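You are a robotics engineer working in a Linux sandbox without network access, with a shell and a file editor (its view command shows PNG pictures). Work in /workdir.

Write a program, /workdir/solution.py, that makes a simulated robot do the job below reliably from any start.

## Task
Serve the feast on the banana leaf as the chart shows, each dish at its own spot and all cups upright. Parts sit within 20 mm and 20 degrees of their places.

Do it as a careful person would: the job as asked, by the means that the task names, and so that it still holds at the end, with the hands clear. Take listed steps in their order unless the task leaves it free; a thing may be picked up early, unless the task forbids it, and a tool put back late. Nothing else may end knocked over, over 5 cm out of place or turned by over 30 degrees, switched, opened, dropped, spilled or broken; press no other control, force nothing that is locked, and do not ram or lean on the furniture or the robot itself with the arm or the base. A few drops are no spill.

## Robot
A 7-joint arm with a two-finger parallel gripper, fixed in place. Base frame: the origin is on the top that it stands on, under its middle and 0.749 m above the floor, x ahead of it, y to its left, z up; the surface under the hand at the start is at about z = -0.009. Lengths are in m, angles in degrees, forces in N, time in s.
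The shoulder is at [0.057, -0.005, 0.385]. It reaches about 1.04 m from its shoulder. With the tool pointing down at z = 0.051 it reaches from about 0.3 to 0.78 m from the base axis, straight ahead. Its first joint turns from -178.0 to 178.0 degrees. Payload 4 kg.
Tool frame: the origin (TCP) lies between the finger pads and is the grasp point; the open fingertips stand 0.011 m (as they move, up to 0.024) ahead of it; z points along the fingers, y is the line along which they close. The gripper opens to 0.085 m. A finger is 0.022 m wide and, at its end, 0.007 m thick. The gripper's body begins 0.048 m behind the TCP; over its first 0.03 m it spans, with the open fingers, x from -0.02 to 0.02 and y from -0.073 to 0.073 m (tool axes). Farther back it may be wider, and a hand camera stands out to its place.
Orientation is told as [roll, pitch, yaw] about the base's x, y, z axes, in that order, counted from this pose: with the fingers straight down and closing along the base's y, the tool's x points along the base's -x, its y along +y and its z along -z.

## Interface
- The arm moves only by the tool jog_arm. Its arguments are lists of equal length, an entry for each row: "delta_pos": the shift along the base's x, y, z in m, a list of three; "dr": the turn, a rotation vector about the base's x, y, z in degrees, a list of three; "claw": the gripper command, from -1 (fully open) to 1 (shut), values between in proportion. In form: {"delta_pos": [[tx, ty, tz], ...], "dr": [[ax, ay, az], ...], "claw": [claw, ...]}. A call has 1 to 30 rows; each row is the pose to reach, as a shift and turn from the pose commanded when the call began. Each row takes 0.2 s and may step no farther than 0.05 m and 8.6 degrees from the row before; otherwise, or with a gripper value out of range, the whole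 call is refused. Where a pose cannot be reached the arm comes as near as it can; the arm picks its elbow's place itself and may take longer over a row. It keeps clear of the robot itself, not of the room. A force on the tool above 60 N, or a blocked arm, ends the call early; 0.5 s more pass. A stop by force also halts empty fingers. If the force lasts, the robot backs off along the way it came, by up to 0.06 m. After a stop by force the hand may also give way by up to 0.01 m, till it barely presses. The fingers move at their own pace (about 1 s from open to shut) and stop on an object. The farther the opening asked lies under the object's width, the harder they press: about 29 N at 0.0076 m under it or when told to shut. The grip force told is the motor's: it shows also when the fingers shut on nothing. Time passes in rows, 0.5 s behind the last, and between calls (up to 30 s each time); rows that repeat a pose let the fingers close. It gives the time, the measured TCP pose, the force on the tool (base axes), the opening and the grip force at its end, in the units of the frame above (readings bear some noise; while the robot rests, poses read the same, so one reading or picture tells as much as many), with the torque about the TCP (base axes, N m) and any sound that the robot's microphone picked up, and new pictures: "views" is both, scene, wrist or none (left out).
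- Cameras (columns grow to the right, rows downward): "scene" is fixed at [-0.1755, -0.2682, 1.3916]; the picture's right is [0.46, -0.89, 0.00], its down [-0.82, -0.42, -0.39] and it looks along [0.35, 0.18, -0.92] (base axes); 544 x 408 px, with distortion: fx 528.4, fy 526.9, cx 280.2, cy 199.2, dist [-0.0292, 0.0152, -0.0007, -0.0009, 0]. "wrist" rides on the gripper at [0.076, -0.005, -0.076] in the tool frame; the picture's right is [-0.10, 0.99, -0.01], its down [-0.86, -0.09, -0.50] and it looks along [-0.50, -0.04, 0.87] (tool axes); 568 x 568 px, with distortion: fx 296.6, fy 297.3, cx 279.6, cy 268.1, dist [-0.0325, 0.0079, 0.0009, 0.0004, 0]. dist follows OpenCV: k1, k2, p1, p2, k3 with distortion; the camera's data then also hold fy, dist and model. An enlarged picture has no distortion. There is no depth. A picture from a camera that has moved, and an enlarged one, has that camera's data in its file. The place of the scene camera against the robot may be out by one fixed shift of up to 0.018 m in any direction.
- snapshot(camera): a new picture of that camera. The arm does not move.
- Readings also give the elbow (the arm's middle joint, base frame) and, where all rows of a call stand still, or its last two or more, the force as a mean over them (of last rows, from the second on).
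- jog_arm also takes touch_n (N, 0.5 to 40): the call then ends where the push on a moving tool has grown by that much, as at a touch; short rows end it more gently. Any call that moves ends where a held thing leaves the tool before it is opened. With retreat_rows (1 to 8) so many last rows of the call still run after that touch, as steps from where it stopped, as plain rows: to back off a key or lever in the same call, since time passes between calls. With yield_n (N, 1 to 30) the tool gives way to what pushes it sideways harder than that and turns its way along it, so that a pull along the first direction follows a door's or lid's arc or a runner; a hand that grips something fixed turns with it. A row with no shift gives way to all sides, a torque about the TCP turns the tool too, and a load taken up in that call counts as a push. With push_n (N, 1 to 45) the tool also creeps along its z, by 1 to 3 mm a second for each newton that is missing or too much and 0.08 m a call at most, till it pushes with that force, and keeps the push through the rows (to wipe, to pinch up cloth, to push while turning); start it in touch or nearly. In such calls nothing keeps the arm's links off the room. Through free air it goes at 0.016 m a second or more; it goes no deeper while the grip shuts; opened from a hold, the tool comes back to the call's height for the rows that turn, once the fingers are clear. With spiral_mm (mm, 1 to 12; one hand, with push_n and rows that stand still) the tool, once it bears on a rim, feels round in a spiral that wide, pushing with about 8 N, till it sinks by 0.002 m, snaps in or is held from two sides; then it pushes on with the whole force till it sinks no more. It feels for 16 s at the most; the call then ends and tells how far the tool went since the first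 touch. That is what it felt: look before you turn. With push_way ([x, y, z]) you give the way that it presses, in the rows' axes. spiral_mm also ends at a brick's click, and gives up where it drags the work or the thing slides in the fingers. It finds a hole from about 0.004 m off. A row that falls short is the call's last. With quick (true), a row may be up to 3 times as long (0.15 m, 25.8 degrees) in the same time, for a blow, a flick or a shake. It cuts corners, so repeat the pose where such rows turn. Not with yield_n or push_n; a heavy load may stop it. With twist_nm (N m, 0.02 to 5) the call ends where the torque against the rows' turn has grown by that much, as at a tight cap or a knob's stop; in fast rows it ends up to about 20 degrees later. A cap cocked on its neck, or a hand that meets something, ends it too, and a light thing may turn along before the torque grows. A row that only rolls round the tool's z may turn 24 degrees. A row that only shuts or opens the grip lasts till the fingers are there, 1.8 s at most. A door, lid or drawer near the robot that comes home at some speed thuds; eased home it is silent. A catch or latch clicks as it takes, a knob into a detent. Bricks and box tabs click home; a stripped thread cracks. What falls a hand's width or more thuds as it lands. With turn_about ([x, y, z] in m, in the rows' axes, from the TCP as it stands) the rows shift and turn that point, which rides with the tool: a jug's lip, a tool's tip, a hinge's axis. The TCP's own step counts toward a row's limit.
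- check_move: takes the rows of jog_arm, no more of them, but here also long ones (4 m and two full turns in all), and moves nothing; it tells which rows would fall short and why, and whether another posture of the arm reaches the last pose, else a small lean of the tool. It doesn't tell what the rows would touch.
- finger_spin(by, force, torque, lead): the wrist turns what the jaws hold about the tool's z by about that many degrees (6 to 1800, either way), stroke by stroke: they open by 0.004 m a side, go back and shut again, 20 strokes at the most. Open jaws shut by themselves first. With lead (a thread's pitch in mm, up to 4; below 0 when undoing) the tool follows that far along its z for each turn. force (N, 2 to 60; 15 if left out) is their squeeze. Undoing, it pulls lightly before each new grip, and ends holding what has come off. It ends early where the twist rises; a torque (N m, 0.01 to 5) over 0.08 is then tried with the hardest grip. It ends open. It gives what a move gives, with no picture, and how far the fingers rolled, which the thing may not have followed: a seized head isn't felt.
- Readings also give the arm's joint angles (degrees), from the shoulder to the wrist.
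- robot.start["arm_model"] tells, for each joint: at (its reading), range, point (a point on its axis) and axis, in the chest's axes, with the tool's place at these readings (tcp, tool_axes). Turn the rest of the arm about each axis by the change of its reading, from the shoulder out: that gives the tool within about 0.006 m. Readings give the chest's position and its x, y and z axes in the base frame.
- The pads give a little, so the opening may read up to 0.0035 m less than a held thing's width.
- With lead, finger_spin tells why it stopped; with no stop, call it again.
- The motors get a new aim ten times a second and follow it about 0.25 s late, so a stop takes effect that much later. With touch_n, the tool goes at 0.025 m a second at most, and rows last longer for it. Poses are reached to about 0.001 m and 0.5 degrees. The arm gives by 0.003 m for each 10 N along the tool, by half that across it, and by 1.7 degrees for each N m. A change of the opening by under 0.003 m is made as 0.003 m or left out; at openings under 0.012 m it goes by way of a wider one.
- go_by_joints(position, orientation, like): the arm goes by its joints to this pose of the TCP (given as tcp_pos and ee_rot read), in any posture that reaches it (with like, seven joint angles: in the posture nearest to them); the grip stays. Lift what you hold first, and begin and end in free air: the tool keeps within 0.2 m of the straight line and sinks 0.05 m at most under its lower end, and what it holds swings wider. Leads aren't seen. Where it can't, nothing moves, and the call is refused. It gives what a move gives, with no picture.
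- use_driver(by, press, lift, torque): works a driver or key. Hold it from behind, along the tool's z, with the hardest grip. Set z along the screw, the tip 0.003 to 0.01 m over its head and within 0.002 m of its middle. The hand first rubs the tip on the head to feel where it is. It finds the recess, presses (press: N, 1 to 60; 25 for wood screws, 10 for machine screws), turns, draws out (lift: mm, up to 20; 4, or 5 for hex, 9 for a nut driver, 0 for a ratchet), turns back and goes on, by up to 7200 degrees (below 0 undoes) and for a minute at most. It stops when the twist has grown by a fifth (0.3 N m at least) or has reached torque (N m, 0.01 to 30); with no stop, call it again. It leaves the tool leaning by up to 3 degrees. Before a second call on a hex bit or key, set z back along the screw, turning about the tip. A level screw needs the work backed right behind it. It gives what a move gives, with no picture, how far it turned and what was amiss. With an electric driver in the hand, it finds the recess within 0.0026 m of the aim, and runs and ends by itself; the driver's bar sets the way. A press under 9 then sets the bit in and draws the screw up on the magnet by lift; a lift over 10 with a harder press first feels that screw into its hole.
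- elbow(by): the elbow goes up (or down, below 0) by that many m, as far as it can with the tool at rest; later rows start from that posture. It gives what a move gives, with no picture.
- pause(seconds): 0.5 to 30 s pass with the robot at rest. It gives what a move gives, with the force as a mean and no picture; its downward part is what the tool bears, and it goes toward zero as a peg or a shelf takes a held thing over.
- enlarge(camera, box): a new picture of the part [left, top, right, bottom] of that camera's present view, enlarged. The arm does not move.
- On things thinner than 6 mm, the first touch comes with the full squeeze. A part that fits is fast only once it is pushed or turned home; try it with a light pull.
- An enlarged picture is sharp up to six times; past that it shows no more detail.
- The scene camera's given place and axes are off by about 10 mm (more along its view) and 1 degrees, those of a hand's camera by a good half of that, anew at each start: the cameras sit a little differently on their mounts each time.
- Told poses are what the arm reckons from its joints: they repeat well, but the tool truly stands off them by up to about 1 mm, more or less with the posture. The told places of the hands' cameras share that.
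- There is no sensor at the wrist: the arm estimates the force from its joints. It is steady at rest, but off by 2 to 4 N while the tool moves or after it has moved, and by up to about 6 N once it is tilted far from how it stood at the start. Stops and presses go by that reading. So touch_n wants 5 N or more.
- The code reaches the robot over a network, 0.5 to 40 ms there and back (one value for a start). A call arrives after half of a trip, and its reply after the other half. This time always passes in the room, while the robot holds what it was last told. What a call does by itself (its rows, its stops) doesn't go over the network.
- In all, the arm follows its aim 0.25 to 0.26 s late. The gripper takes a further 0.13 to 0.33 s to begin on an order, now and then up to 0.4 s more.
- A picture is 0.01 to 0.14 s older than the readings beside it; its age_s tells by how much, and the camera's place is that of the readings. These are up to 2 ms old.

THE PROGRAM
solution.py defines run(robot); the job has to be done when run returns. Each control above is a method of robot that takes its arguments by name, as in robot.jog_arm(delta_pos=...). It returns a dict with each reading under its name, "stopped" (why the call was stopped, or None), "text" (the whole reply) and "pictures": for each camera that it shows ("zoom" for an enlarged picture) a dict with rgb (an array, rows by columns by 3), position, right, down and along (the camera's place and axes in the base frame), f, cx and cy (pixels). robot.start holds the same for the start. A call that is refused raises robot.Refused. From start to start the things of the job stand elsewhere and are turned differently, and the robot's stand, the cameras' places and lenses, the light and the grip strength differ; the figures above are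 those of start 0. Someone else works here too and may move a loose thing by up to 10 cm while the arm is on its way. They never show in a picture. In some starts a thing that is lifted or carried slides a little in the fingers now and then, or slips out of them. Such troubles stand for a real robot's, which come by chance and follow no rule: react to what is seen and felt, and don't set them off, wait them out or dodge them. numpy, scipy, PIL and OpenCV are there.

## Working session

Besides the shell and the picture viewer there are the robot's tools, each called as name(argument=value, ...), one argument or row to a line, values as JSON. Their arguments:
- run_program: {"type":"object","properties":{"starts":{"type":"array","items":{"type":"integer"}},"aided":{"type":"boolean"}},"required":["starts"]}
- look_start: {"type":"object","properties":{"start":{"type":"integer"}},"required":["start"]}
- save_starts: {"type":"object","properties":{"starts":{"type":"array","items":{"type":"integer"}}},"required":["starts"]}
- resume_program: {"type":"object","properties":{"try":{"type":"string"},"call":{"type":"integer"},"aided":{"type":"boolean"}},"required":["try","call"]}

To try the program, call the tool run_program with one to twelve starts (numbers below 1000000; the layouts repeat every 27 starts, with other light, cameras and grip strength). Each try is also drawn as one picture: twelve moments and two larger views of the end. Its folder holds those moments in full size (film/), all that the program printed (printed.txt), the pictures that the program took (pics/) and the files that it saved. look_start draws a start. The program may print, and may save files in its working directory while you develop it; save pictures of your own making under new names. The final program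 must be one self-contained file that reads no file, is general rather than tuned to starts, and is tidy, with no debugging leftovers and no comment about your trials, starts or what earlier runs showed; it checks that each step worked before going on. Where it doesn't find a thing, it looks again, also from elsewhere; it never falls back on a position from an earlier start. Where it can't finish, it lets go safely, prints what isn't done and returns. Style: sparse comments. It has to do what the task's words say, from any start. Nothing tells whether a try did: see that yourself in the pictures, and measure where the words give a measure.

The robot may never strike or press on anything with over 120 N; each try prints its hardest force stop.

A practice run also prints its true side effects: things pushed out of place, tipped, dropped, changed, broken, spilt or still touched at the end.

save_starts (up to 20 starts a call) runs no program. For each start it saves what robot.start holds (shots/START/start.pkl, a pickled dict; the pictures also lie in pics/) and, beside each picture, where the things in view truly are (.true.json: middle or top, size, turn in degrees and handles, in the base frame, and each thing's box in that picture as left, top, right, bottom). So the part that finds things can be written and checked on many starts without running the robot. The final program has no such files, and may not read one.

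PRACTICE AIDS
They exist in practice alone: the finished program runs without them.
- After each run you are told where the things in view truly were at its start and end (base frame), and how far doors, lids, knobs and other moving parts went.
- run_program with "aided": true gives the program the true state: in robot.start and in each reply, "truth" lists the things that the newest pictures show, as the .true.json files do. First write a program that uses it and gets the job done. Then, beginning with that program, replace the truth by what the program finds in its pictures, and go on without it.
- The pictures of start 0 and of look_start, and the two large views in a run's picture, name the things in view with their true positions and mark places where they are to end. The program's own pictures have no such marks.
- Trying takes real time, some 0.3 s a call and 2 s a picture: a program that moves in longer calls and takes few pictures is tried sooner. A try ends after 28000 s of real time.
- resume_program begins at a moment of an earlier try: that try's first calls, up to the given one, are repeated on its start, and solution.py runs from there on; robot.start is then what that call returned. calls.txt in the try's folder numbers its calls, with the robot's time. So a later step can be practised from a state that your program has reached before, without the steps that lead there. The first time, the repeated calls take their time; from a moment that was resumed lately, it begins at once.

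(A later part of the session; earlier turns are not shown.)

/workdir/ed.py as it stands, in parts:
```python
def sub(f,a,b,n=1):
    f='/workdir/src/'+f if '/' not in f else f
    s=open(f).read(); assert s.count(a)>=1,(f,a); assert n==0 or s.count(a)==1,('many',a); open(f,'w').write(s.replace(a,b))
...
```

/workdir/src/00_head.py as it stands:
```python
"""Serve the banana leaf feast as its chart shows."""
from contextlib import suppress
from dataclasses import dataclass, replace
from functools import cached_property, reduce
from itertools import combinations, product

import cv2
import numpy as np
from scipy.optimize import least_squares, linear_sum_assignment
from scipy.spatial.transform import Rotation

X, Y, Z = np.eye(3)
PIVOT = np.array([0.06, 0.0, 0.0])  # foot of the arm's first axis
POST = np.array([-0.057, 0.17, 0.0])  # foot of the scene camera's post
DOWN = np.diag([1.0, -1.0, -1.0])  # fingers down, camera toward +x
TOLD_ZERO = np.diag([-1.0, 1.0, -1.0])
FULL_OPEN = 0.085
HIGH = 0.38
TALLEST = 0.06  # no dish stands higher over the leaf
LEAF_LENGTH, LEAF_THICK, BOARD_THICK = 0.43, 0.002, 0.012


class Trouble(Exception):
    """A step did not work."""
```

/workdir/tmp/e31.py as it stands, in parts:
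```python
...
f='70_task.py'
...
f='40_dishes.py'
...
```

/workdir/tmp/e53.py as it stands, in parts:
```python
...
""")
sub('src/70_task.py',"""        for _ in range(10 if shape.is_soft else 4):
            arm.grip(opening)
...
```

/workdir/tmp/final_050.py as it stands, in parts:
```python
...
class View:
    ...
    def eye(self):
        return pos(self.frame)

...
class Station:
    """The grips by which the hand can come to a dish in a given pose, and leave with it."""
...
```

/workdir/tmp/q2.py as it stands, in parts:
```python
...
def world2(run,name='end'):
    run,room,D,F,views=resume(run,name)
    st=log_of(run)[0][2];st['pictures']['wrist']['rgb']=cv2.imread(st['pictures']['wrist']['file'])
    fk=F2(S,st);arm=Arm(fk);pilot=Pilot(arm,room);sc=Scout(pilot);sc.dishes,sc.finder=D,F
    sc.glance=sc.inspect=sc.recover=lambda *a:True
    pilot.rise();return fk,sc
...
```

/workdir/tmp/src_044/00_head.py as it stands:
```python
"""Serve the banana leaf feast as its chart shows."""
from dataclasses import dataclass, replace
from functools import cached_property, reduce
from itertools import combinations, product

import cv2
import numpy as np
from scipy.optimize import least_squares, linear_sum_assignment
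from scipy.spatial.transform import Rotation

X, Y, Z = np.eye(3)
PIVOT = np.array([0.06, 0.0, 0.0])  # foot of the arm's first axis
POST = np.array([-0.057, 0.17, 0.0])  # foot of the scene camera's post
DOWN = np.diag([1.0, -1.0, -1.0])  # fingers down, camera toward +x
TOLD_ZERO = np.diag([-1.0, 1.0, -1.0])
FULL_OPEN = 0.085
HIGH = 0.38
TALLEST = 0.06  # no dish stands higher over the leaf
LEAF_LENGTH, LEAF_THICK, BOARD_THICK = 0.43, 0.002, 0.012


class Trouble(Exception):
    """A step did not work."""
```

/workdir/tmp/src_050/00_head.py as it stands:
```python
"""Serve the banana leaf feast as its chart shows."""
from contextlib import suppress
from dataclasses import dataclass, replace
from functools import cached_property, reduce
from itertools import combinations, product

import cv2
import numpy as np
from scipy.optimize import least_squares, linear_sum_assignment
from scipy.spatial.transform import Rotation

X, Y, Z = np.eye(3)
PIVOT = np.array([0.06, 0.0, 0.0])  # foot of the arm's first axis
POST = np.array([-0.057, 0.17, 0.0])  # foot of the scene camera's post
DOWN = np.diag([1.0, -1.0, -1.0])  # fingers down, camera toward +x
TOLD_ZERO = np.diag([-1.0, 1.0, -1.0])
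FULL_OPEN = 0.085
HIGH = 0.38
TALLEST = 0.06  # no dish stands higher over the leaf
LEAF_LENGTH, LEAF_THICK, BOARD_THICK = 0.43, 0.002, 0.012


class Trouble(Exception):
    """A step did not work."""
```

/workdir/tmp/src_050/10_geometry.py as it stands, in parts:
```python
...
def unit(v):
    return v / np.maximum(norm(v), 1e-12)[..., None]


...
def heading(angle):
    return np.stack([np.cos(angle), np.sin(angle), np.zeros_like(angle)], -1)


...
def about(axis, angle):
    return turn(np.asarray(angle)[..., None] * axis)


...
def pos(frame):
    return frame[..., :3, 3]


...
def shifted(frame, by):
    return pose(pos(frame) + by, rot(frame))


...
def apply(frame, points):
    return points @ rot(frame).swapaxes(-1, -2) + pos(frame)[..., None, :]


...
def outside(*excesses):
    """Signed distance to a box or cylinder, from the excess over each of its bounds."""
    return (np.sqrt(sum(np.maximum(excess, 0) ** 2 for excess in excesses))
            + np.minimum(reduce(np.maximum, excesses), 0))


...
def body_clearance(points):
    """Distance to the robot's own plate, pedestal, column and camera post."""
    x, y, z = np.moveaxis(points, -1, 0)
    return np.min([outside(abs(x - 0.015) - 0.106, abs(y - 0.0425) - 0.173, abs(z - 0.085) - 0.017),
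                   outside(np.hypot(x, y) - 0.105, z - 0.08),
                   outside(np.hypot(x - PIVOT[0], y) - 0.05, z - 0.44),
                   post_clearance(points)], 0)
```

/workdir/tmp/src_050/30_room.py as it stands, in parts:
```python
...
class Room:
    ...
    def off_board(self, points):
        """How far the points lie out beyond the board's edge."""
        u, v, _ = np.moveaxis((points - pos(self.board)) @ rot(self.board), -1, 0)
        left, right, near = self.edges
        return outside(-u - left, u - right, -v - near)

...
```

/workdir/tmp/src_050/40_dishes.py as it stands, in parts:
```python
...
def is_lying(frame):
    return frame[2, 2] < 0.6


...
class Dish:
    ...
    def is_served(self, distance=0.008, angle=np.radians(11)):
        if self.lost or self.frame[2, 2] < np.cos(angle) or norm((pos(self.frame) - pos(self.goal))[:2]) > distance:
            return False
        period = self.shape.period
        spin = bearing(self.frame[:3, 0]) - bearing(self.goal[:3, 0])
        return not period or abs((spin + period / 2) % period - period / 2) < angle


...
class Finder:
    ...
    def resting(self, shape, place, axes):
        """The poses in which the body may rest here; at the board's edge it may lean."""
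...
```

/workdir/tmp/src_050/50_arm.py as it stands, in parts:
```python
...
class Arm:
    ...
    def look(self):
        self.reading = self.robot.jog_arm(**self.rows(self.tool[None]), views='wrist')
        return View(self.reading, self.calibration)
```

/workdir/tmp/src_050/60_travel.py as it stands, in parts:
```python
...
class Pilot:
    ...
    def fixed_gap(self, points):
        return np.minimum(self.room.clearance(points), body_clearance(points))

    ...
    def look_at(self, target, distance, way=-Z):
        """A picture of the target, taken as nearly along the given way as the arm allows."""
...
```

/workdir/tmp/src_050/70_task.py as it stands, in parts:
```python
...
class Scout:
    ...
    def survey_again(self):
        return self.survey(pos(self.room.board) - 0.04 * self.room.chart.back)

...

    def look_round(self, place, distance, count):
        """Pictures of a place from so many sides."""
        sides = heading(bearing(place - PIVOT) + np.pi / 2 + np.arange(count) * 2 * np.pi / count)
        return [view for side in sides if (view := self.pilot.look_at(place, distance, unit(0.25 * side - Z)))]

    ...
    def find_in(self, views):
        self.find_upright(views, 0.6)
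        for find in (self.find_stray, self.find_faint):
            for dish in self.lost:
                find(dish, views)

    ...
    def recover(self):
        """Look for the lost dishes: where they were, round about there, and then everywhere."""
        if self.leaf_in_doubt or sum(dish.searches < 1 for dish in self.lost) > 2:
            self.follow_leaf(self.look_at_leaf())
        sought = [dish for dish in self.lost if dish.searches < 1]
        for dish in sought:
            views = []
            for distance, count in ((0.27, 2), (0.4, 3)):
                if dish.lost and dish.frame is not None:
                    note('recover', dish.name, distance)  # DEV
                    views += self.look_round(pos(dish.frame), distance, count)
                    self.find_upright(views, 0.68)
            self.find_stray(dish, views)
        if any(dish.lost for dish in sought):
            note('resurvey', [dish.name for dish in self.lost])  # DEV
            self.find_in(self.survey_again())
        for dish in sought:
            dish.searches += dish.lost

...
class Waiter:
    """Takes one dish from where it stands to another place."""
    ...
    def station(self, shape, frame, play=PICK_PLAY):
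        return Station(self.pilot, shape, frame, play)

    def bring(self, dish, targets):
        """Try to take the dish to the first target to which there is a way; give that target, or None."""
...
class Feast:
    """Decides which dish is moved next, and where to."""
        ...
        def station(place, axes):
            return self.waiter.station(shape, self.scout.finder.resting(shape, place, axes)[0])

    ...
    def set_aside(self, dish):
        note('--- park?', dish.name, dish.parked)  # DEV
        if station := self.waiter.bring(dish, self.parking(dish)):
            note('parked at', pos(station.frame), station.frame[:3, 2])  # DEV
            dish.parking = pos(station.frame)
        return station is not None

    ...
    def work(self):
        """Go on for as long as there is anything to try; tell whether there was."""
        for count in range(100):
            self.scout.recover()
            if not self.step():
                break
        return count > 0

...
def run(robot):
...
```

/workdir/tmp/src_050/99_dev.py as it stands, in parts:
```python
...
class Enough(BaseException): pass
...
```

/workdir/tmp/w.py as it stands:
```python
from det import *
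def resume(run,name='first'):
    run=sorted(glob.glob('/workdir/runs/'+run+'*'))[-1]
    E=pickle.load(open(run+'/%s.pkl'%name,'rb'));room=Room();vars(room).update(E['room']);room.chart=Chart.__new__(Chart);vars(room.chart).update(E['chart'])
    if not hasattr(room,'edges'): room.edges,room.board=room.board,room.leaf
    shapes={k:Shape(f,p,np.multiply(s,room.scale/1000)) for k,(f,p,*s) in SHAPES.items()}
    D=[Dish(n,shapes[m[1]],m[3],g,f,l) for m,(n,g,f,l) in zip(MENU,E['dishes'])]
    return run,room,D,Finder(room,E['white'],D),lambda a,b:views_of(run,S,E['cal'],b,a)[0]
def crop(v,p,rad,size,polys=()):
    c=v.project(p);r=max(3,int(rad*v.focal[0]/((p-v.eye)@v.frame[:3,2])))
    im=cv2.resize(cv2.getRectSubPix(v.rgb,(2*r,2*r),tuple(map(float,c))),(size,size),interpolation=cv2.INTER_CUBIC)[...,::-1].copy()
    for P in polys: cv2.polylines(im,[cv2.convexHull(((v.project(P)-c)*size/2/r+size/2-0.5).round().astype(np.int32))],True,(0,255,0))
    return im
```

```bash
cd /workdir/tmp && cat > q9.py <<'E'
from q2 import *
def plate(p): return outside(abs(p[...,0]-0.015)-0.106,abs(p[...,1]-0.0425)-0.173)
def go9(run):
    S['PEEK']=False;T=[1e18]
    def note(*a):
        if time.time()-T[0]>40: raise TimeoutError
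    S['note']=note
    fk,sc=world2(run,'first');sc.arm.squeeze=lambda:20;fe=Feast(sc,Waiter(sc));o=[];rng=np.random.default_rng(int(run[-3:]))
    start={d:d.frame for d in sc.dishes if d.frame is not None and not is_lying(d.frame)}
    cases=[(d,pos(f)+rng.uniform(0.06,0.1)*heading(rng.uniform(0,6.28))) for d,f in start.items() for _ in range(8)];n=len(cases)
    cases=[c for c in cases if plate(c[1])<0.0]
    if int(run[9:])%27==12: cases.append((sc.dishes[15],np.array([0.095,0.18,0.019])))
    for d,p in cases:
        for e in sc.dishes: e.frame=e.goal;e.lost=False;e.tries=1;e.parking=None
        d.frame=sc.finder.resting(d.shape,p,about(Z,np.radians(64) if p[0]==0.095 else rng.uniform(0,6.28)))[0]
        if sc.pilot.fixed_gap(apply(d.frame,d.shape.points)).min()<0.003: continue
        T[0]=time.time()
        try: fe.work()
        except TimeoutError: pass
        T[0]=1e18
        o.append((round(1000*plate(p)),all(e.is_served() for e in sc.dishes),run[-3:],d.name,p[:2].round(3).tolist(),round(1000*sc.room.off_board(p))))
    return n,o
if __name__=='__main__':
    from multiprocessing import Pool
    cv2.setNumThreads(0)
    runs={int(f.split('/')[-2][9:])%27:f.split('/')[-2] for p in ('026','027','028','034','038','041') for f in sorted(glob.glob('/workdir/runs/%s*/first.pkl'%p))}
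    R=Pool(2).map(go9,list(runs.values()),1);H=sorted(sum((r[1] for r in R),[]))
    print(sum(r[0] for r in R),'moves',len(H),'under the plate',sum(not h[1] for h in H),'unreachable')
    for h in H: print(*h)
E
time python3 q9.py 2>&1 | grep -v "^The\|^No" | tail -50
```

```text
3720 moves 13 under the plate 4 unreachable
-35 True 371 fritter [0.032, 0.181] -5
-33 True 232 mango [0.063, 0.183] 46
-26 False 228 chunk [0.095, 0.18] -48
-22 True 232 mango [0.064, 0.193] 44
-14 True 276 pumpkin [0.079, -0.117] -11
-10 False 228 chunk [0.084, 0.206] -58
-10 True 226 pumpkin [0.111, -0.106] 66
-10 True 228 pumpkin [0.065, 0.205] -45
-10 True 228 pumpkin [0.111, 0.176] -56
-9 True 234 curd [0.112, 0.141] 24
-5 False 322 chunk [0.051, 0.211] 58
-4 False 322 chunk [0.1, 0.212] 9
-1 True 371 fritter [0.095, 0.215] -72
real	2m13.016s
user	4m10.874s
sys	0m10.249s
```

```bash
cd /workdir; cd tmp && cat > q10.py <<'E'
from q2 import *
S['PEEK']=False;S['note']=lambda *a:None
for run,P in (('027_start228',((0.095,0.18),(0.084,0.206))),('038_start322',((0.051,0.211),(0.1,0.212)))):
    run=sorted(os.path.basename(os.path.dirname(f)) for f in glob.glob('/workdir/runs/0*'+run[3:]+'/first.pkl'))[0]
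    fk,sc=world2(run,'first');d=sc.dishes[15];d.shape.flattest=1.4;d.shape.period=np.pi/12
    S['TILTS']=np.radians((30,45,55,65,70,75,-30,-45,-55,-65))
    for p in P:
        f=sc.finder.resting(d.shape,np.r_[p,0],np.eye(3))[0];st=Station(sc.pilot,d.shape,f,0.012);print(p)
        for t in np.unique(st.tilt):
            k=[i for i in st.usable if st.tilt[i]==t]
            if k: print('   tilt',round(np.degrees(t)),[(round(np.degrees(st.spin[i])),round(float(st.cost[i]),1)) for i in k])
E
python3 q10.py
```

```text
(0.095, 0.18)
   tilt -65 [(270, 6.0)]
(0.084, 0.206)
   tilt -65 [(285, 10.2)]
   tilt -55 [(255, 4.5), (270, 3.7)]
(0.051, 0.211)
   tilt -55 [(240, 4.9), (255, 4.5), (270, 4.8)]
   tilt -45 [(255, 4.5), (270, 2.8)]
   tilt 45 [(90, 2.7), (105, 4.7)]
(0.1, 0.212)
   tilt -65 [(255, 6.6)]
   tilt -55 [(270, 6.1), (285, 9.9)]
   tilt -45 [(270, 5.6)]
   tilt 45 [(90, 6.5)]
```

```bash
cd /workdir && python3 - <<'E'
from ed import sub
sub('src/00_head.py',"DOWN = np.diag","PLATE, PLATE_HALF = np.array([0.015, 0.0425, 0.085]), np.array([0.106, 0.173, 0.017])  # the arm's mounting plate\nDOWN = np.diag")
sub('src/10_geometry.py',"outside(abs(x - 0.015) - 0.106, abs(y - 0.0425) - 0.173, abs(z - 0.085) - 0.017),","outside(*(abs(value - middle) - half for value, middle, half in zip((x, y, z), PLATE, PLATE_HALF))),")
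f='src/70_task.py'
sub(f,'''    def look_round(self, place''','''    def look_under_plate(self):
        """Slanting pictures of the ground that the robot's own plate hides from above."""
        sides = heading(np.radians((-90, -45, 0, 45, 90)))
        rim = (PLATE + np.clip(sides, -PLATE_HALF, PLATE_HALF)) * (1, 1, 0)
        return [view for place, side in zip(rim, sides) if (view := self.pilot.look_at(place, 0.27, unit(-side - Z)))]

    def look_round(self, place''')
sub(f,'''        if any(dish.lost for dish in sought):
            note('resurvey', [dish.name for dish in self.lost])  # DEV
            self.find_in(self.survey_again())
''','''        for look in (self.survey_again, self.look_under_plate):
            if any(dish.lost for dish in sought):
                note('resurvey', look.__name__, [dish.name for dish in self.lost])  # DEV
                self.find_in(look())
''')
E
cat > tmp/x16.py <<'E'


def _hide(self):
    sc, room = self.scout, self.room
    rng = np.random.default_rng(int(sc.pilot.focal * 10))
    for name in ('pumpkin', 'fritter', 'ginger'):
        dish = next(d for d in self.dishes if d.name == name)
        places = [p for p in np.c_[rng.uniform(0.0, 0.121, 400), rng.uniform(-0.13, 0.215, 400), np.zeros(400)]
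                  if -0.034 < outside(abs(p[0] - 0.015) - 0.106, abs(p[1] - 0.0425) - 0.173) < -0.012
                  and abs(room.off_board(p)) > dish.shape.radius and np.hypot(*p[:2]) > 0.14][:25]
        old = dish.frame
        st = self.waiter.bring(dish, (self.waiter.station(dish.shape, sc.finder.resting(dish.shape, p, np.eye(3))[0]) for p in places))
        note('DEV HID', name, None if st is None else pos(st.frame))
        if st is None:
            continue
        dish.frame, dish.lost, dish.searches = shifted(st.frame, 0.09 * unit((pos(st.frame) - PLATE) * (1, 1, 0))), True, 0
        sc.recover()
        print('DEV hid', name, pos(st.frame).round(3), 'lost' if dish.lost else pos(dish.frame).round(3))
        if dish.lost:
            dish.frame, dish.lost = st.frame, False
        self.set_aside(dish)
    raise Enough()
Feast.serve = _hide
E
EXTRA=tmp/x16.py ./build.sh
```

```text
2172 solution.py
```

run_program(
  starts=[822,371,232],
  aided=true,
)

```text
start 822: the program ran to its end; ended at 942 s after 283 calls; force stops 0; side effects: none; picture: runs/051_start822/film.png
truly, at the start (base frame, m): thoran cup middle [0.186, 0.49, 0.025], turned -107.0 degrees; curd relish cup middle [0.668, 0.003, 0.025], turned -130.0 degrees; beetroot relish cup middle [0.551, -0.177, 0.025], turned 74.0 degrees; avial cup middle [0.128, 0.357, 0.025], turned 144.0 degrees; fried bean cup middle [0.421, -0.178, 0.025], turned -124.0 degrees; pumpkin curry cup middle [0.126, 0.271, 0.025], turned 43.0 degrees; ginger pickle cup middle [0.058, 0.294, 0.022], turned 64.0 degrees; mango pickle cup middle [0.453, -0.018, 0.024], turned -63.0 degrees; lime pickle cup middle [0.025, 0.404, 0.022], turned 97.0 degrees; jaggery payasam tumbler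 middle [0.263, 0.411, 0.037], turned -116.0 degrees; milk payasam tumbler middle [0.517, 0.093, 0.039], turned 73.0 degrees; red rice mound middle [0.344, 0.129, 0.03], turned -90.0 degrees; red rice mound middle [0.33, 0.244, 0.03], turned -154.0 degrees; small pappadam middle [0.306, -0.064, 0.02], turned -27.0 degrees; rice fritter middle [0.651, -0.075, 0.024], turned 104.0 degrees; jaggery banana chunk middle [0.162, 0.239, 0.019], turned 64.0 degrees
truly, at the end (base frame, m): thoran cup middle [0.186, 0.49, 0.025], turned -107.0 degrees; curd relish cup middle [0.668, 0.003, 0.025], turned -130.0 degrees; beetroot relish cup middle [0.551, -0.177, 0.025], turned 74.0 degrees; avial cup middle [0.128, 0.357, 0.025], turned 144.0 degrees; fried bean cup middle [0.421, -0.178, 0.025], turned -124.0 degrees; pumpkin curry cup middle [0.5, -0.117, 0.025], turned -40.0 degrees; ginger pickle cup middle [0.593, -0.064, 0.022], turned -23.0 degrees; mango pickle cup middle [0.453, -0.018, 0.024], turned -63.0 degrees; lime pickle cup middle [0.025, 0.404, 0.022], turned 97.0 degrees; jaggery payasam tumbler middle [0.263, 0.411, 0.037], turned -116.0 degrees; milk payasam tumbler middle [0.517, 0.093, 0.039], turned 73.0 degrees; red rice mound middle [0.344, 0.129, 0.03], turned -90.0 degrees; red rice mound middle [0.33, 0.244, 0.03], turned -154.0 degrees; small pappadam middle [0.306, -0.064, 0.02], turned -27.0 degrees; rice fritter middle [0.208, 0.336, 0.024], turned -138.0 degrees; jaggery banana chunk middle [0.162, 0.239, 0.019], turned 64.0 degrees
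DEV hid pumpkin [ 0.085 -0.112  0.012] [ 0.083 -0.111  0.017]
DEV hid fritter [0.094 0.19  0.023] [0.094 0.191 0.023]
DEV hid ginger [0.098 0.147 0.021] [0.098 0.148 0.021]
DEV call limit

start 371: the program ran to its end; ended at 940 s after 238 calls; force stops 0; side effects: none; picture: runs/051_start371/film.png
truly, at the start (base frame, m): thoran cup middle [0.224, 0.432, 0.024], turned 170.0 degrees; curd relish cup middle [0.115, 0.418, 0.024], turned 0.0 degrees; beetroot relish cup middle [0.638, 0.14, 0.024], turned 58.0 degrees; avial cup middle [0.569, -0.126, 0.024], turned -108.0 degrees; fried bean cup middle [0.393, -0.066, 0.024], turned 97.0 degrees; pumpkin curry cup middle [0.1, 0.327, 0.024], turned -119.0 degrees; ginger pickle cup middle [0.678, 0.024, 0.021], turned 67.0 degrees; mango pickle cup middle [0.128, 0.528, 0.021], turned -11.0 degrees; lime pickle cup middle [0.501, -0.06, 0.021], turned 48.0 degrees; jaggery payasam tumbler middle [0.164, 0.293, 0.038], turned -79.0 degrees; milk payasam tumbler middle [0.627, -0.179, 0.024], turned 148.0 degrees; red rice mound middle [-0.112, 0.268, 0.021], turned -163.0 degrees; red rice mound middle [0.349, 0.226, 0.029], turned 58.0 degrees; small pappadam middle [0.485, -0.214, 0.018], turned -16.0 degrees; rice fritter middle [0.034, 0.254, 0.023], turned -68.0 degrees; jaggery banana chunk middle [-0.073, 0.375, 0.018], turned -93.0 degrees
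truly, at the end (base frame, m): thoran cup middle [0.224, 0.432, 0.024], turned 170.0 degrees; curd relish cup middle [0.115, 0.418, 0.024], turned 0.0 degrees; beetroot relish cup middle [0.638, 0.14, 0.024], turned 58.0 degrees; avial cup middle [0.569, -0.126, 0.024], turned -108.0 degrees; fried bean cup middle [0.393, -0.066, 0.024], turned 97.0 degrees; pumpkin curry cup middle [0.108, 0.192, 0.024], turned 165.0 degrees; ginger pickle cup middle [0.104, -0.096, 0.009], turned 126.0 degrees; mango pickle cup middle [0.128, 0.528, 0.021], turned -11.0 degrees; lime pickle cup middle [0.501, -0.06, 0.021], turned 48.0 degrees; jaggery payasam tumbler middle [0.164, 0.293, 0.038], turned -79.0 degrees; milk payasam tumbler middle [0.627, -0.179, 0.024], turned 148.0 degrees; red rice mound middle [-0.112, 0.268, 0.021], turned -163.0 degrees; red rice mound middle [0.349, 0.226, 0.029], turned 58.0 degrees; small pappadam middle [0.485, -0.214, 0.018], turned -16.0 degrees; jaggery banana chunk middle [-0.073, 0.375, 0.018], turned -93.0 degrees; jaggery banana chunk middle [0.456, -0.023, 0.018], turned -88.0 degrees
DEV hid pumpkin [0.108 0.191 0.022] lost
DEV hid fritter [ 0.105 -0.11   0.01 ] [ 0.105 -0.111  0.009]
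DEV hid ginger [ 0.105 -0.096  0.008] [ 0.11  -0.062  0.011]
DEV call limit

start 232: the program ran to its end; ended at 854 s after 255 calls; force stops 0; side effects: none; picture: runs/051_start232/film.png
truly, at the start (base frame, m): thoran cup middle [0.219, -0.314, 0.02], turned -77.0 degrees; curd relish cup middle [0.53, -0.327, 0.02], turned 118.0 degrees; beetroot relish cup middle [0.373, 0.262, 0.02], turned -172.0 degrees; avial cup middle [0.268, 0.183, 0.02], turned -88.0 degrees; fried bean cup middle [0.256, 0.277, 0.02], turned -97.0 degrees; pumpkin curry cup middle [0.351, 0.19, 0.02], turned 50.0 degrees; ginger pickle cup middle [0.326, -0.333, 0.018], turned 29.0 degrees; mango pickle cup middle [0.15, 0.227, 0.018], turned 75.0 degrees; lime pickle cup middle [0.105, 0.299, 0.018], turned -11.0 degrees; jaggery payasam tumbler middle [0.406, -0.513, 0.033], turned 69.0 degrees; milk payasam tumbler middle [0.189, 0.319, 0.033], turned -146.0 degrees; red rice mound middle [0.321, -0.475, 0.024], turned -33.0 degrees; red rice mound middle [0.45, 0.232, 0.024], turned 157.0 degrees; small pappadam middle [0.306, -0.249, 0.017], turned -46.0 degrees; rice fritter middle [0.436, -0.375, 0.019], turned -124.0 degrees; jaggery banana chunk middle [0.223, 0.158, 0.015], turned -165.0 degrees
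truly, at the end (base frame, m): thoran cup middle [0.219, -0.314, 0.02], turned -77.0 degrees; curd relish cup middle [0.53, -0.327, 0.02], turned 118.0 degrees; beetroot relish cup middle [0.373, 0.262, 0.02], turned -172.0 degrees; avial cup middle [0.268, 0.183, 0.02], turned -88.0 degrees; fried bean cup middle [0.256, 0.277, 0.02], turned -97.0 degrees; pumpkin curry cup middle [0.436, 0.344, 0.02], turned 60.0 degrees; ginger pickle cup middle [0.375, 0.173, 0.018], turned 111.0 degrees; mango pickle cup middle [0.15, 0.227, 0.018], turned 75.0 degrees; lime pickle cup middle [0.105, 0.299, 0.018], turned -11.0 degrees; jaggery payasam tumbler middle [0.406, -0.513, 0.033], turned 69.0 degrees; milk payasam tumbler middle [0.189, 0.319, 0.033], turned -146.0 degrees; red rice mound middle [0.321, -0.475, 0.024], turned -33.0 degrees; red rice mound middle [0.45, 0.232, 0.024], turned 157.0 degrees; small pappadam middle [0.306, -0.249, 0.017], turned -46.0 degrees; jaggery banana chunk middle [0.223, 0.158, 0.015], turned -165.0 degrees; jaggery banana chunk middle [0.53, -0.389, 0.015], turned -139.0 degrees
The pumpkin did not get there and was put back.
DEV hid pumpkin [0.09  0.119 0.01 ] [0.35  0.189 0.022]
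DEV hid fritter [0.046 0.196 0.009] [0.047 0.192 0.009]
DEV hid ginger [0.023 0.189 0.007] [0.024 0.188 0.007]
DEV call limit
```

```bash
cd /workdir; ls runs | tail -20; for d in runs/051_*; do echo == $d; grep -n -i -E "plate|lost|not found|Not served|survey|found" $d/dev.txt | cut -c1-200 | head -30; done
```

```text
048_start829
049_start352
049_start358
049_start360
049_start829
050_start810
050_start811
050_start814
050_start815
050_start816
050_start820
050_start821
050_start822
050_start825
050_start826
050_start827
050_start828
051_start232
051_start371
051_start822
== runs/051_start232
20:[39 128s] found thoran [ 0.2194 -0.3127  0.0218] 0.79 0.17 [0.02 0.   1.  ]
21:[39 128s] found curd [ 0.5294 -0.327   0.0217] 0.94 0.31 [-0.02  0.01  1.  ]
22:[39 128s] found beet [0.3735 0.2594 0.0215] 0.98 0.36 [-0.01  0.01  1.  ]
23:[39 128s] found avial [0.2694 0.1823 0.0211] 0.94 0.31 [0.01 0.   1.  ]
24:[39 128s] found beans [0.2562 0.2757 0.0212] 0.98 0.33 [ 0.02 -0.01  1.  ]
25:[39 128s] found pumpkin [0.3517 0.189  0.0209] 0.99 0.32 [ 0.01 -0.01  1.  ]
26:[39 128s] found ginger [ 0.3253 -0.333   0.0186] 1.0 0.34 [-0.  0.  1.]
27:[39 128s] found mango [0.1509 0.2275 0.0182] 0.96 0.32 [ 0.01 -0.01  1.  ]
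28:[39 128s] found lime [0.1067 0.2973 0.0181] 0.96 0.31 [0.01 0.   1.  ]
29:[39 128s] found jaggery payasam [ 0.4059 -0.5125  0.0336] 0.99 0.36 [-0.01  0.    1.  ]
30:[39 128s] found milk payasam [0.1895 0.3173 0.0344] 0.93 0.31 [ 0.02 -0.01  1.  ]
31:[39 128s] found rice [0.4495 0.2304 0.0242] 0.94 0.34 [0. 0. 1.]
32:[39 128s] found rice [ 0.3197 -0.4747  0.0241] 0.9 0.28 [-0. -0.  1.]
33:[39 128s] found pappadam [ 0.3056 -0.2493  0.0184] 1.0 0.38 [-0. -0.  1.]
34:[39 128s] found fritter [ 0.4351 -0.3746  0.02  ] 0.98 0.36 [0. 0. 1.]
35:[39 128s] found chunk [ 0.5285 -0.3886  0.0156] 0.98 0.37 [ 0. -0.  1.]
36:[39 128s] found chunk [0.2234 0.1574 0.0159] 0.9 0.28 [-0.  0.  1.]
37:[39 128s] found banana [ 0.388  -0.3336  0.0202] 0.97 0.33 [0. 0. 1.]
52:[61 195s] found pumpkin [0.35   0.1885 0.0226] 0.97 0.2 [-0.05 -0.01  1.  ]
80:[120 331s] resurvey survey_again ['fritter']
93:[141 427s] resurvey look_under_plate ['fritter']
99:[156 474s] found fritter [0.0468 0.1918 0.0077] 0.93 0.21 [-0.   -0.02  1.  ]
138:[241 820s] found ginger [0.0241 0.1877 0.0076] 0.99 0.24 [-0.02  0.03  1.  ]
== runs/051_start371
20:[40 97s] found thoran [0.2253 0.4321 0.0221] 0.92 0.3 [ 0.   -0.01  1.  ]
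21:[40 97s] found curd [0.1158 0.4174 0.0223] 0.91 0.29 [0.   0.01 1.  ]
22:[40 97s] found beet [0.6382 0.1404 0.0228] 0.98 0.33 [ 0.   -0.01  1.  ]
23:[40 97s] found avial [ 0.5711 -0.1261  0.0227] 0.97 0.34 [-0.03 -0.    1.  ]
24:[40 97s] found beans [ 0.395  -0.0662  0.0222] 0.98 0.36 [-0. -0.  1.]
25:[40 97s] found pumpkin [0.101  0.3261 0.0217] 0.97 0.34 [0.01 0.01 1.  ]
26:[40 97s] found ginger [0.6797 0.024  0.0202] 1.0 0.33 [ 0.   -0.01  1.  ]
27:[40 97s] found mango [0.1292 0.5282 0.0196] 1.0 0.36 [-0.01  0.01  1.  ]
28:[40 97s] found lime [ 0.5026 -0.0607  0.0194] 0.99 0.35 [-0.01  0.    1.  ]
29:[40 97s] found jaggery payasam [0.164  0.292  0.0371] 0.98 0.35 [-0.    0.01  1.  ]
30:[40 97s] found milk payasam [ 0.6283 -0.1786  0.0228] 0.98 0.36 [-0.01 -0.    1.  ]
31:[40 97s] found rice [0.3495 0.2255 0.0273] 0.98 0.36 [-0. -0.  1.]
32:[40 97s] found pappadam [ 0.4857 -0.215   0.0176] 1.0 0.39 [ 0.01 -0.01  1.  ]
33:[40 97s] found fritter [0.0337 0.2537 0.0216] 0.96 0.32 [ 0.   -0.01  1.  ]
34:[40 97s] found chunk [ 0.4564 -0.0232  0.0168] 0.98 0.35 [-0.  0.  1.]
35:[40 97s] found chunk [-0.0733  0.3759  0.0166] 0.88 0.26 [0. 0. 1.]
36:[40 97s] found banana [0.5144 0.0567 0.0215] 0.94 0.28 [-0.   -0.01  1.  ]
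42:[51 226s] found rice [-0.1101  0.272   0.0193] 0.75 0.21 [0.18 0.32 0.93]
64:[77 334s] resurvey survey_again ['pumpkin']
81:[111 501s] resurvey look_under_plate ['pumpkin']
120:[197 846s] found fritter [ 0.1053 -0.1109  0.0085] 0.81 0.14 [-0.34  0.05  0.94]
144:[238 1061s] found ginger [ 0.1098 -0.0619  0.0113] 0.65 0.04 [0.74 0.31 0.59]
== runs/051_start822
20:[40 120s] found thoran [0.1855 0.4893 0.0237] 0.91 0.3 [ 0.   -0.01  1.  ]
21:[40 120s] found curd [0.6679 0.0042 0.0243] 0.9 0.29 [-0.03 -0.02  1.  ]
22:[40 120s] found beet [ 0.5521 -0.1752  0.0235] 0.99 0.35 [-0.   -0.01  1.  ]
23:[40 120s] found avial [0.126  0.3562 0.0239] 0.92 0.28 [0.02 0.01 1.  ]
24:[40 120s] found beans [ 0.4223 -0.1777  0.0237] 0.97 0.35 [0.01 0.   1.  ]
25:[40 120s] found pumpkin [0.1262 0.2726 0.0232] 0.92 0.25 [0.02 0.   1.  ]
26:[40 120s] found ginger [0.0578 0.2947 0.0208] 0.98 0.32 [ 0.01 -0.    1.  ]
27:[40 120s] found mango [ 0.4533 -0.0167  0.0228] 0.97 0.33 [-0.  0.  1.]
28:[40 120s] found lime [0.0255 0.4035 0.0208] 0.93 0.27 [0.01 0.01 1.  ]
29:[40 120s] found jaggery payasam [0.263  0.4115 0.0362] 0.97 0.35 [0.   0.01 1.  ]
30:[40 120s] found milk payasam [0.517  0.0928 0.0387] 0.86 0.25 [-0.02 -0.01  1.  ]
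31:[40 120s] found rice [0.3291 0.2441 0.0291] 1.0 0.39 [-0. -0.  1.]
32:[40 120s] found rice [0.3433 0.1293 0.0291] 0.93 0.32 [ 0. -0.  1.]
33:[40 120s] found pappadam [ 0.3048 -0.0638  0.019 ] 1.0 0.37 [-0.    0.01  1.  ]
34:[40 120s] found fritter [ 0.6506 -0.0742  0.0225] 0.95 0.34 [ 0.01 -0.    1.  ]
35:[40 120s] found chunk [ 0.5764 -0.3043  0.0068] 0.97 0.37 [-0.  0.  1.]
36:[40 120s] found chunk [0.1615 0.2389 0.0185] 0.96 0.36 [-0.  0.  1.]
37:[40 120s] found banana [0.5007 0.0086 0.0248] 0.98 0.35 [-0.  0.  1.]
58:[81 302s] found pumpkin [ 0.0833 -0.111   0.0175] 0.68 0.01 [ 0.01 -0.72  0.7 ]
83:[132 414s] found pumpkin [ 0.5002 -0.1164  0.025 ] 0.99 0.28 [-0.    0.01  1.  ]
92:[143 464s] resurvey survey_again ['fritter']
102:[164 555s] resurvey look_under_plate ['fritter']
108:[176 603s] found fritter [0.0944 0.191  0.023 ] 0.82 0.07 [-0.01 -0.01  1.  ]
140:[246 809s] resurvey survey_again ['ginger']
150:[268 874s] found ginger [0.0978 0.1481 0.0212] 0.87 0.04 [-0.02  0.    1.  ]
```

```bash
cd /workdir; diff -r tmp/src_050 src | cut -c1-160; cat tmp/x16.py; cat build.sh; wc -l src/*
```

```text
diff -r tmp/src_050/00_head.py src/00_head.py
14a15
> PLATE, PLATE_HALF = np.array([0.015, 0.0425, 0.085]), np.array([0.106, 0.173, 0.017])  # the arm's mounting plate
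diff -r tmp/src_050/10_geometry.py src/10_geometry.py
178c178
<     return np.min([outside(abs(x - 0.015) - 0.106, abs(y - 0.0425) - 0.173, abs(z - 0.085) - 0.017),
---
>     return np.min([outside(*(abs(value - middle) - half for value, middle, half in zip((x, y, z), PLATE, PLATE_HALF))),
diff -r tmp/src_050/70_task.py src/70_task.py
72a73,78
>     def look_under_plate(self):
>         """Slanting pictures of the ground that the robot's own plate hides from above."""
>         sides = heading(np.radians((-90, -45, 0, 45, 90)))
>         rim = (PLATE + np.clip(sides, -PLATE_HALF, PLATE_HALF)) * (1, 1, 0)
>         return [view for place, side in zip(rim, sides) if (view := self.pilot.look_at(place, 0.27, unit(-side - Z)))]
> 
147,149c153,156
<         if any(dish.lost for dish in sought):
<             note('resurvey', [dish.name for dish in self.lost])  # DEV
<             self.find_in(self.survey_again())
---
>         for look in (self.survey_again, self.look_under_plate):
>             if any(dish.lost for dish in sought):
>                 note('resurvey', look.__name__, [dish.name for dish in self.lost])  # DEV
>                 self.find_in(look())


def _hide(self):
    sc, room = self.scout, self.room
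    rng = np.random.default_rng(int(sc.pilot.focal * 10))
    for name in ('pumpkin', 'fritter', 'ginger'):
        dish = next(d for d in self.dishes if d.name == name)
        places = [p for p in np.c_[rng.uniform(0.0, 0.121, 400), rng.uniform(-0.13, 0.215, 400), np.zeros(400)]
                  if -0.034 < outside(abs(p[0] - 0.015) - 0.106, abs(p[1] - 0.0425) - 0.173) < -0.012
                  and abs(room.off_board(p)) > dish.shape.radius and np.hypot(*p[:2]) > 0.14][:25]
        old = dish.frame
        st = self.waiter.bring(dish, (self.waiter.station(dish.shape, sc.finder.resting(dish.shape, p, np.eye(3))[0]) for p in places))
        note('DEV HID', name, None if st is None else pos(st.frame))
        if st is None:
            continue
        dish.frame, dish.lost, dish.searches = shifted(st.frame, 0.09 * unit((pos(st.frame) - PLATE) * (1, 1, 0))), True, 0
        sc.recover()
        print('DEV hid', name, pos(st.frame).round(3), 'lost' if dish.lost else pos(dish.frame).round(3))
        if dish.lost:
            dish.frame, dish.lost = st.frame, False
        self.set_aside(dish)
    raise Enough()
Feast.serve = _hide
#!/bin/bash
# build.sh [final]
cd /workdir
if [ "$1" = final ]; then cat src/[0-8]*.py | grep -v '# DEV' > solution.py; else cat src/[0-8]*.py $EXTRA src/99_dev.py > solution.py; fi
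python3 -m py_compile solution.py && wc -l solution.py
    27 src/00_head.py
   183 src/10_geometry.py
   177 src/20_camera.py
   278 src/30_room.py
   506 src/40_dishes.py
   151 src/50_arm.py
   113 src/60_travel.py
   244 src/65_plan.py
   426 src/70_task.py
    44 src/99_dev.py
  2149 total
```

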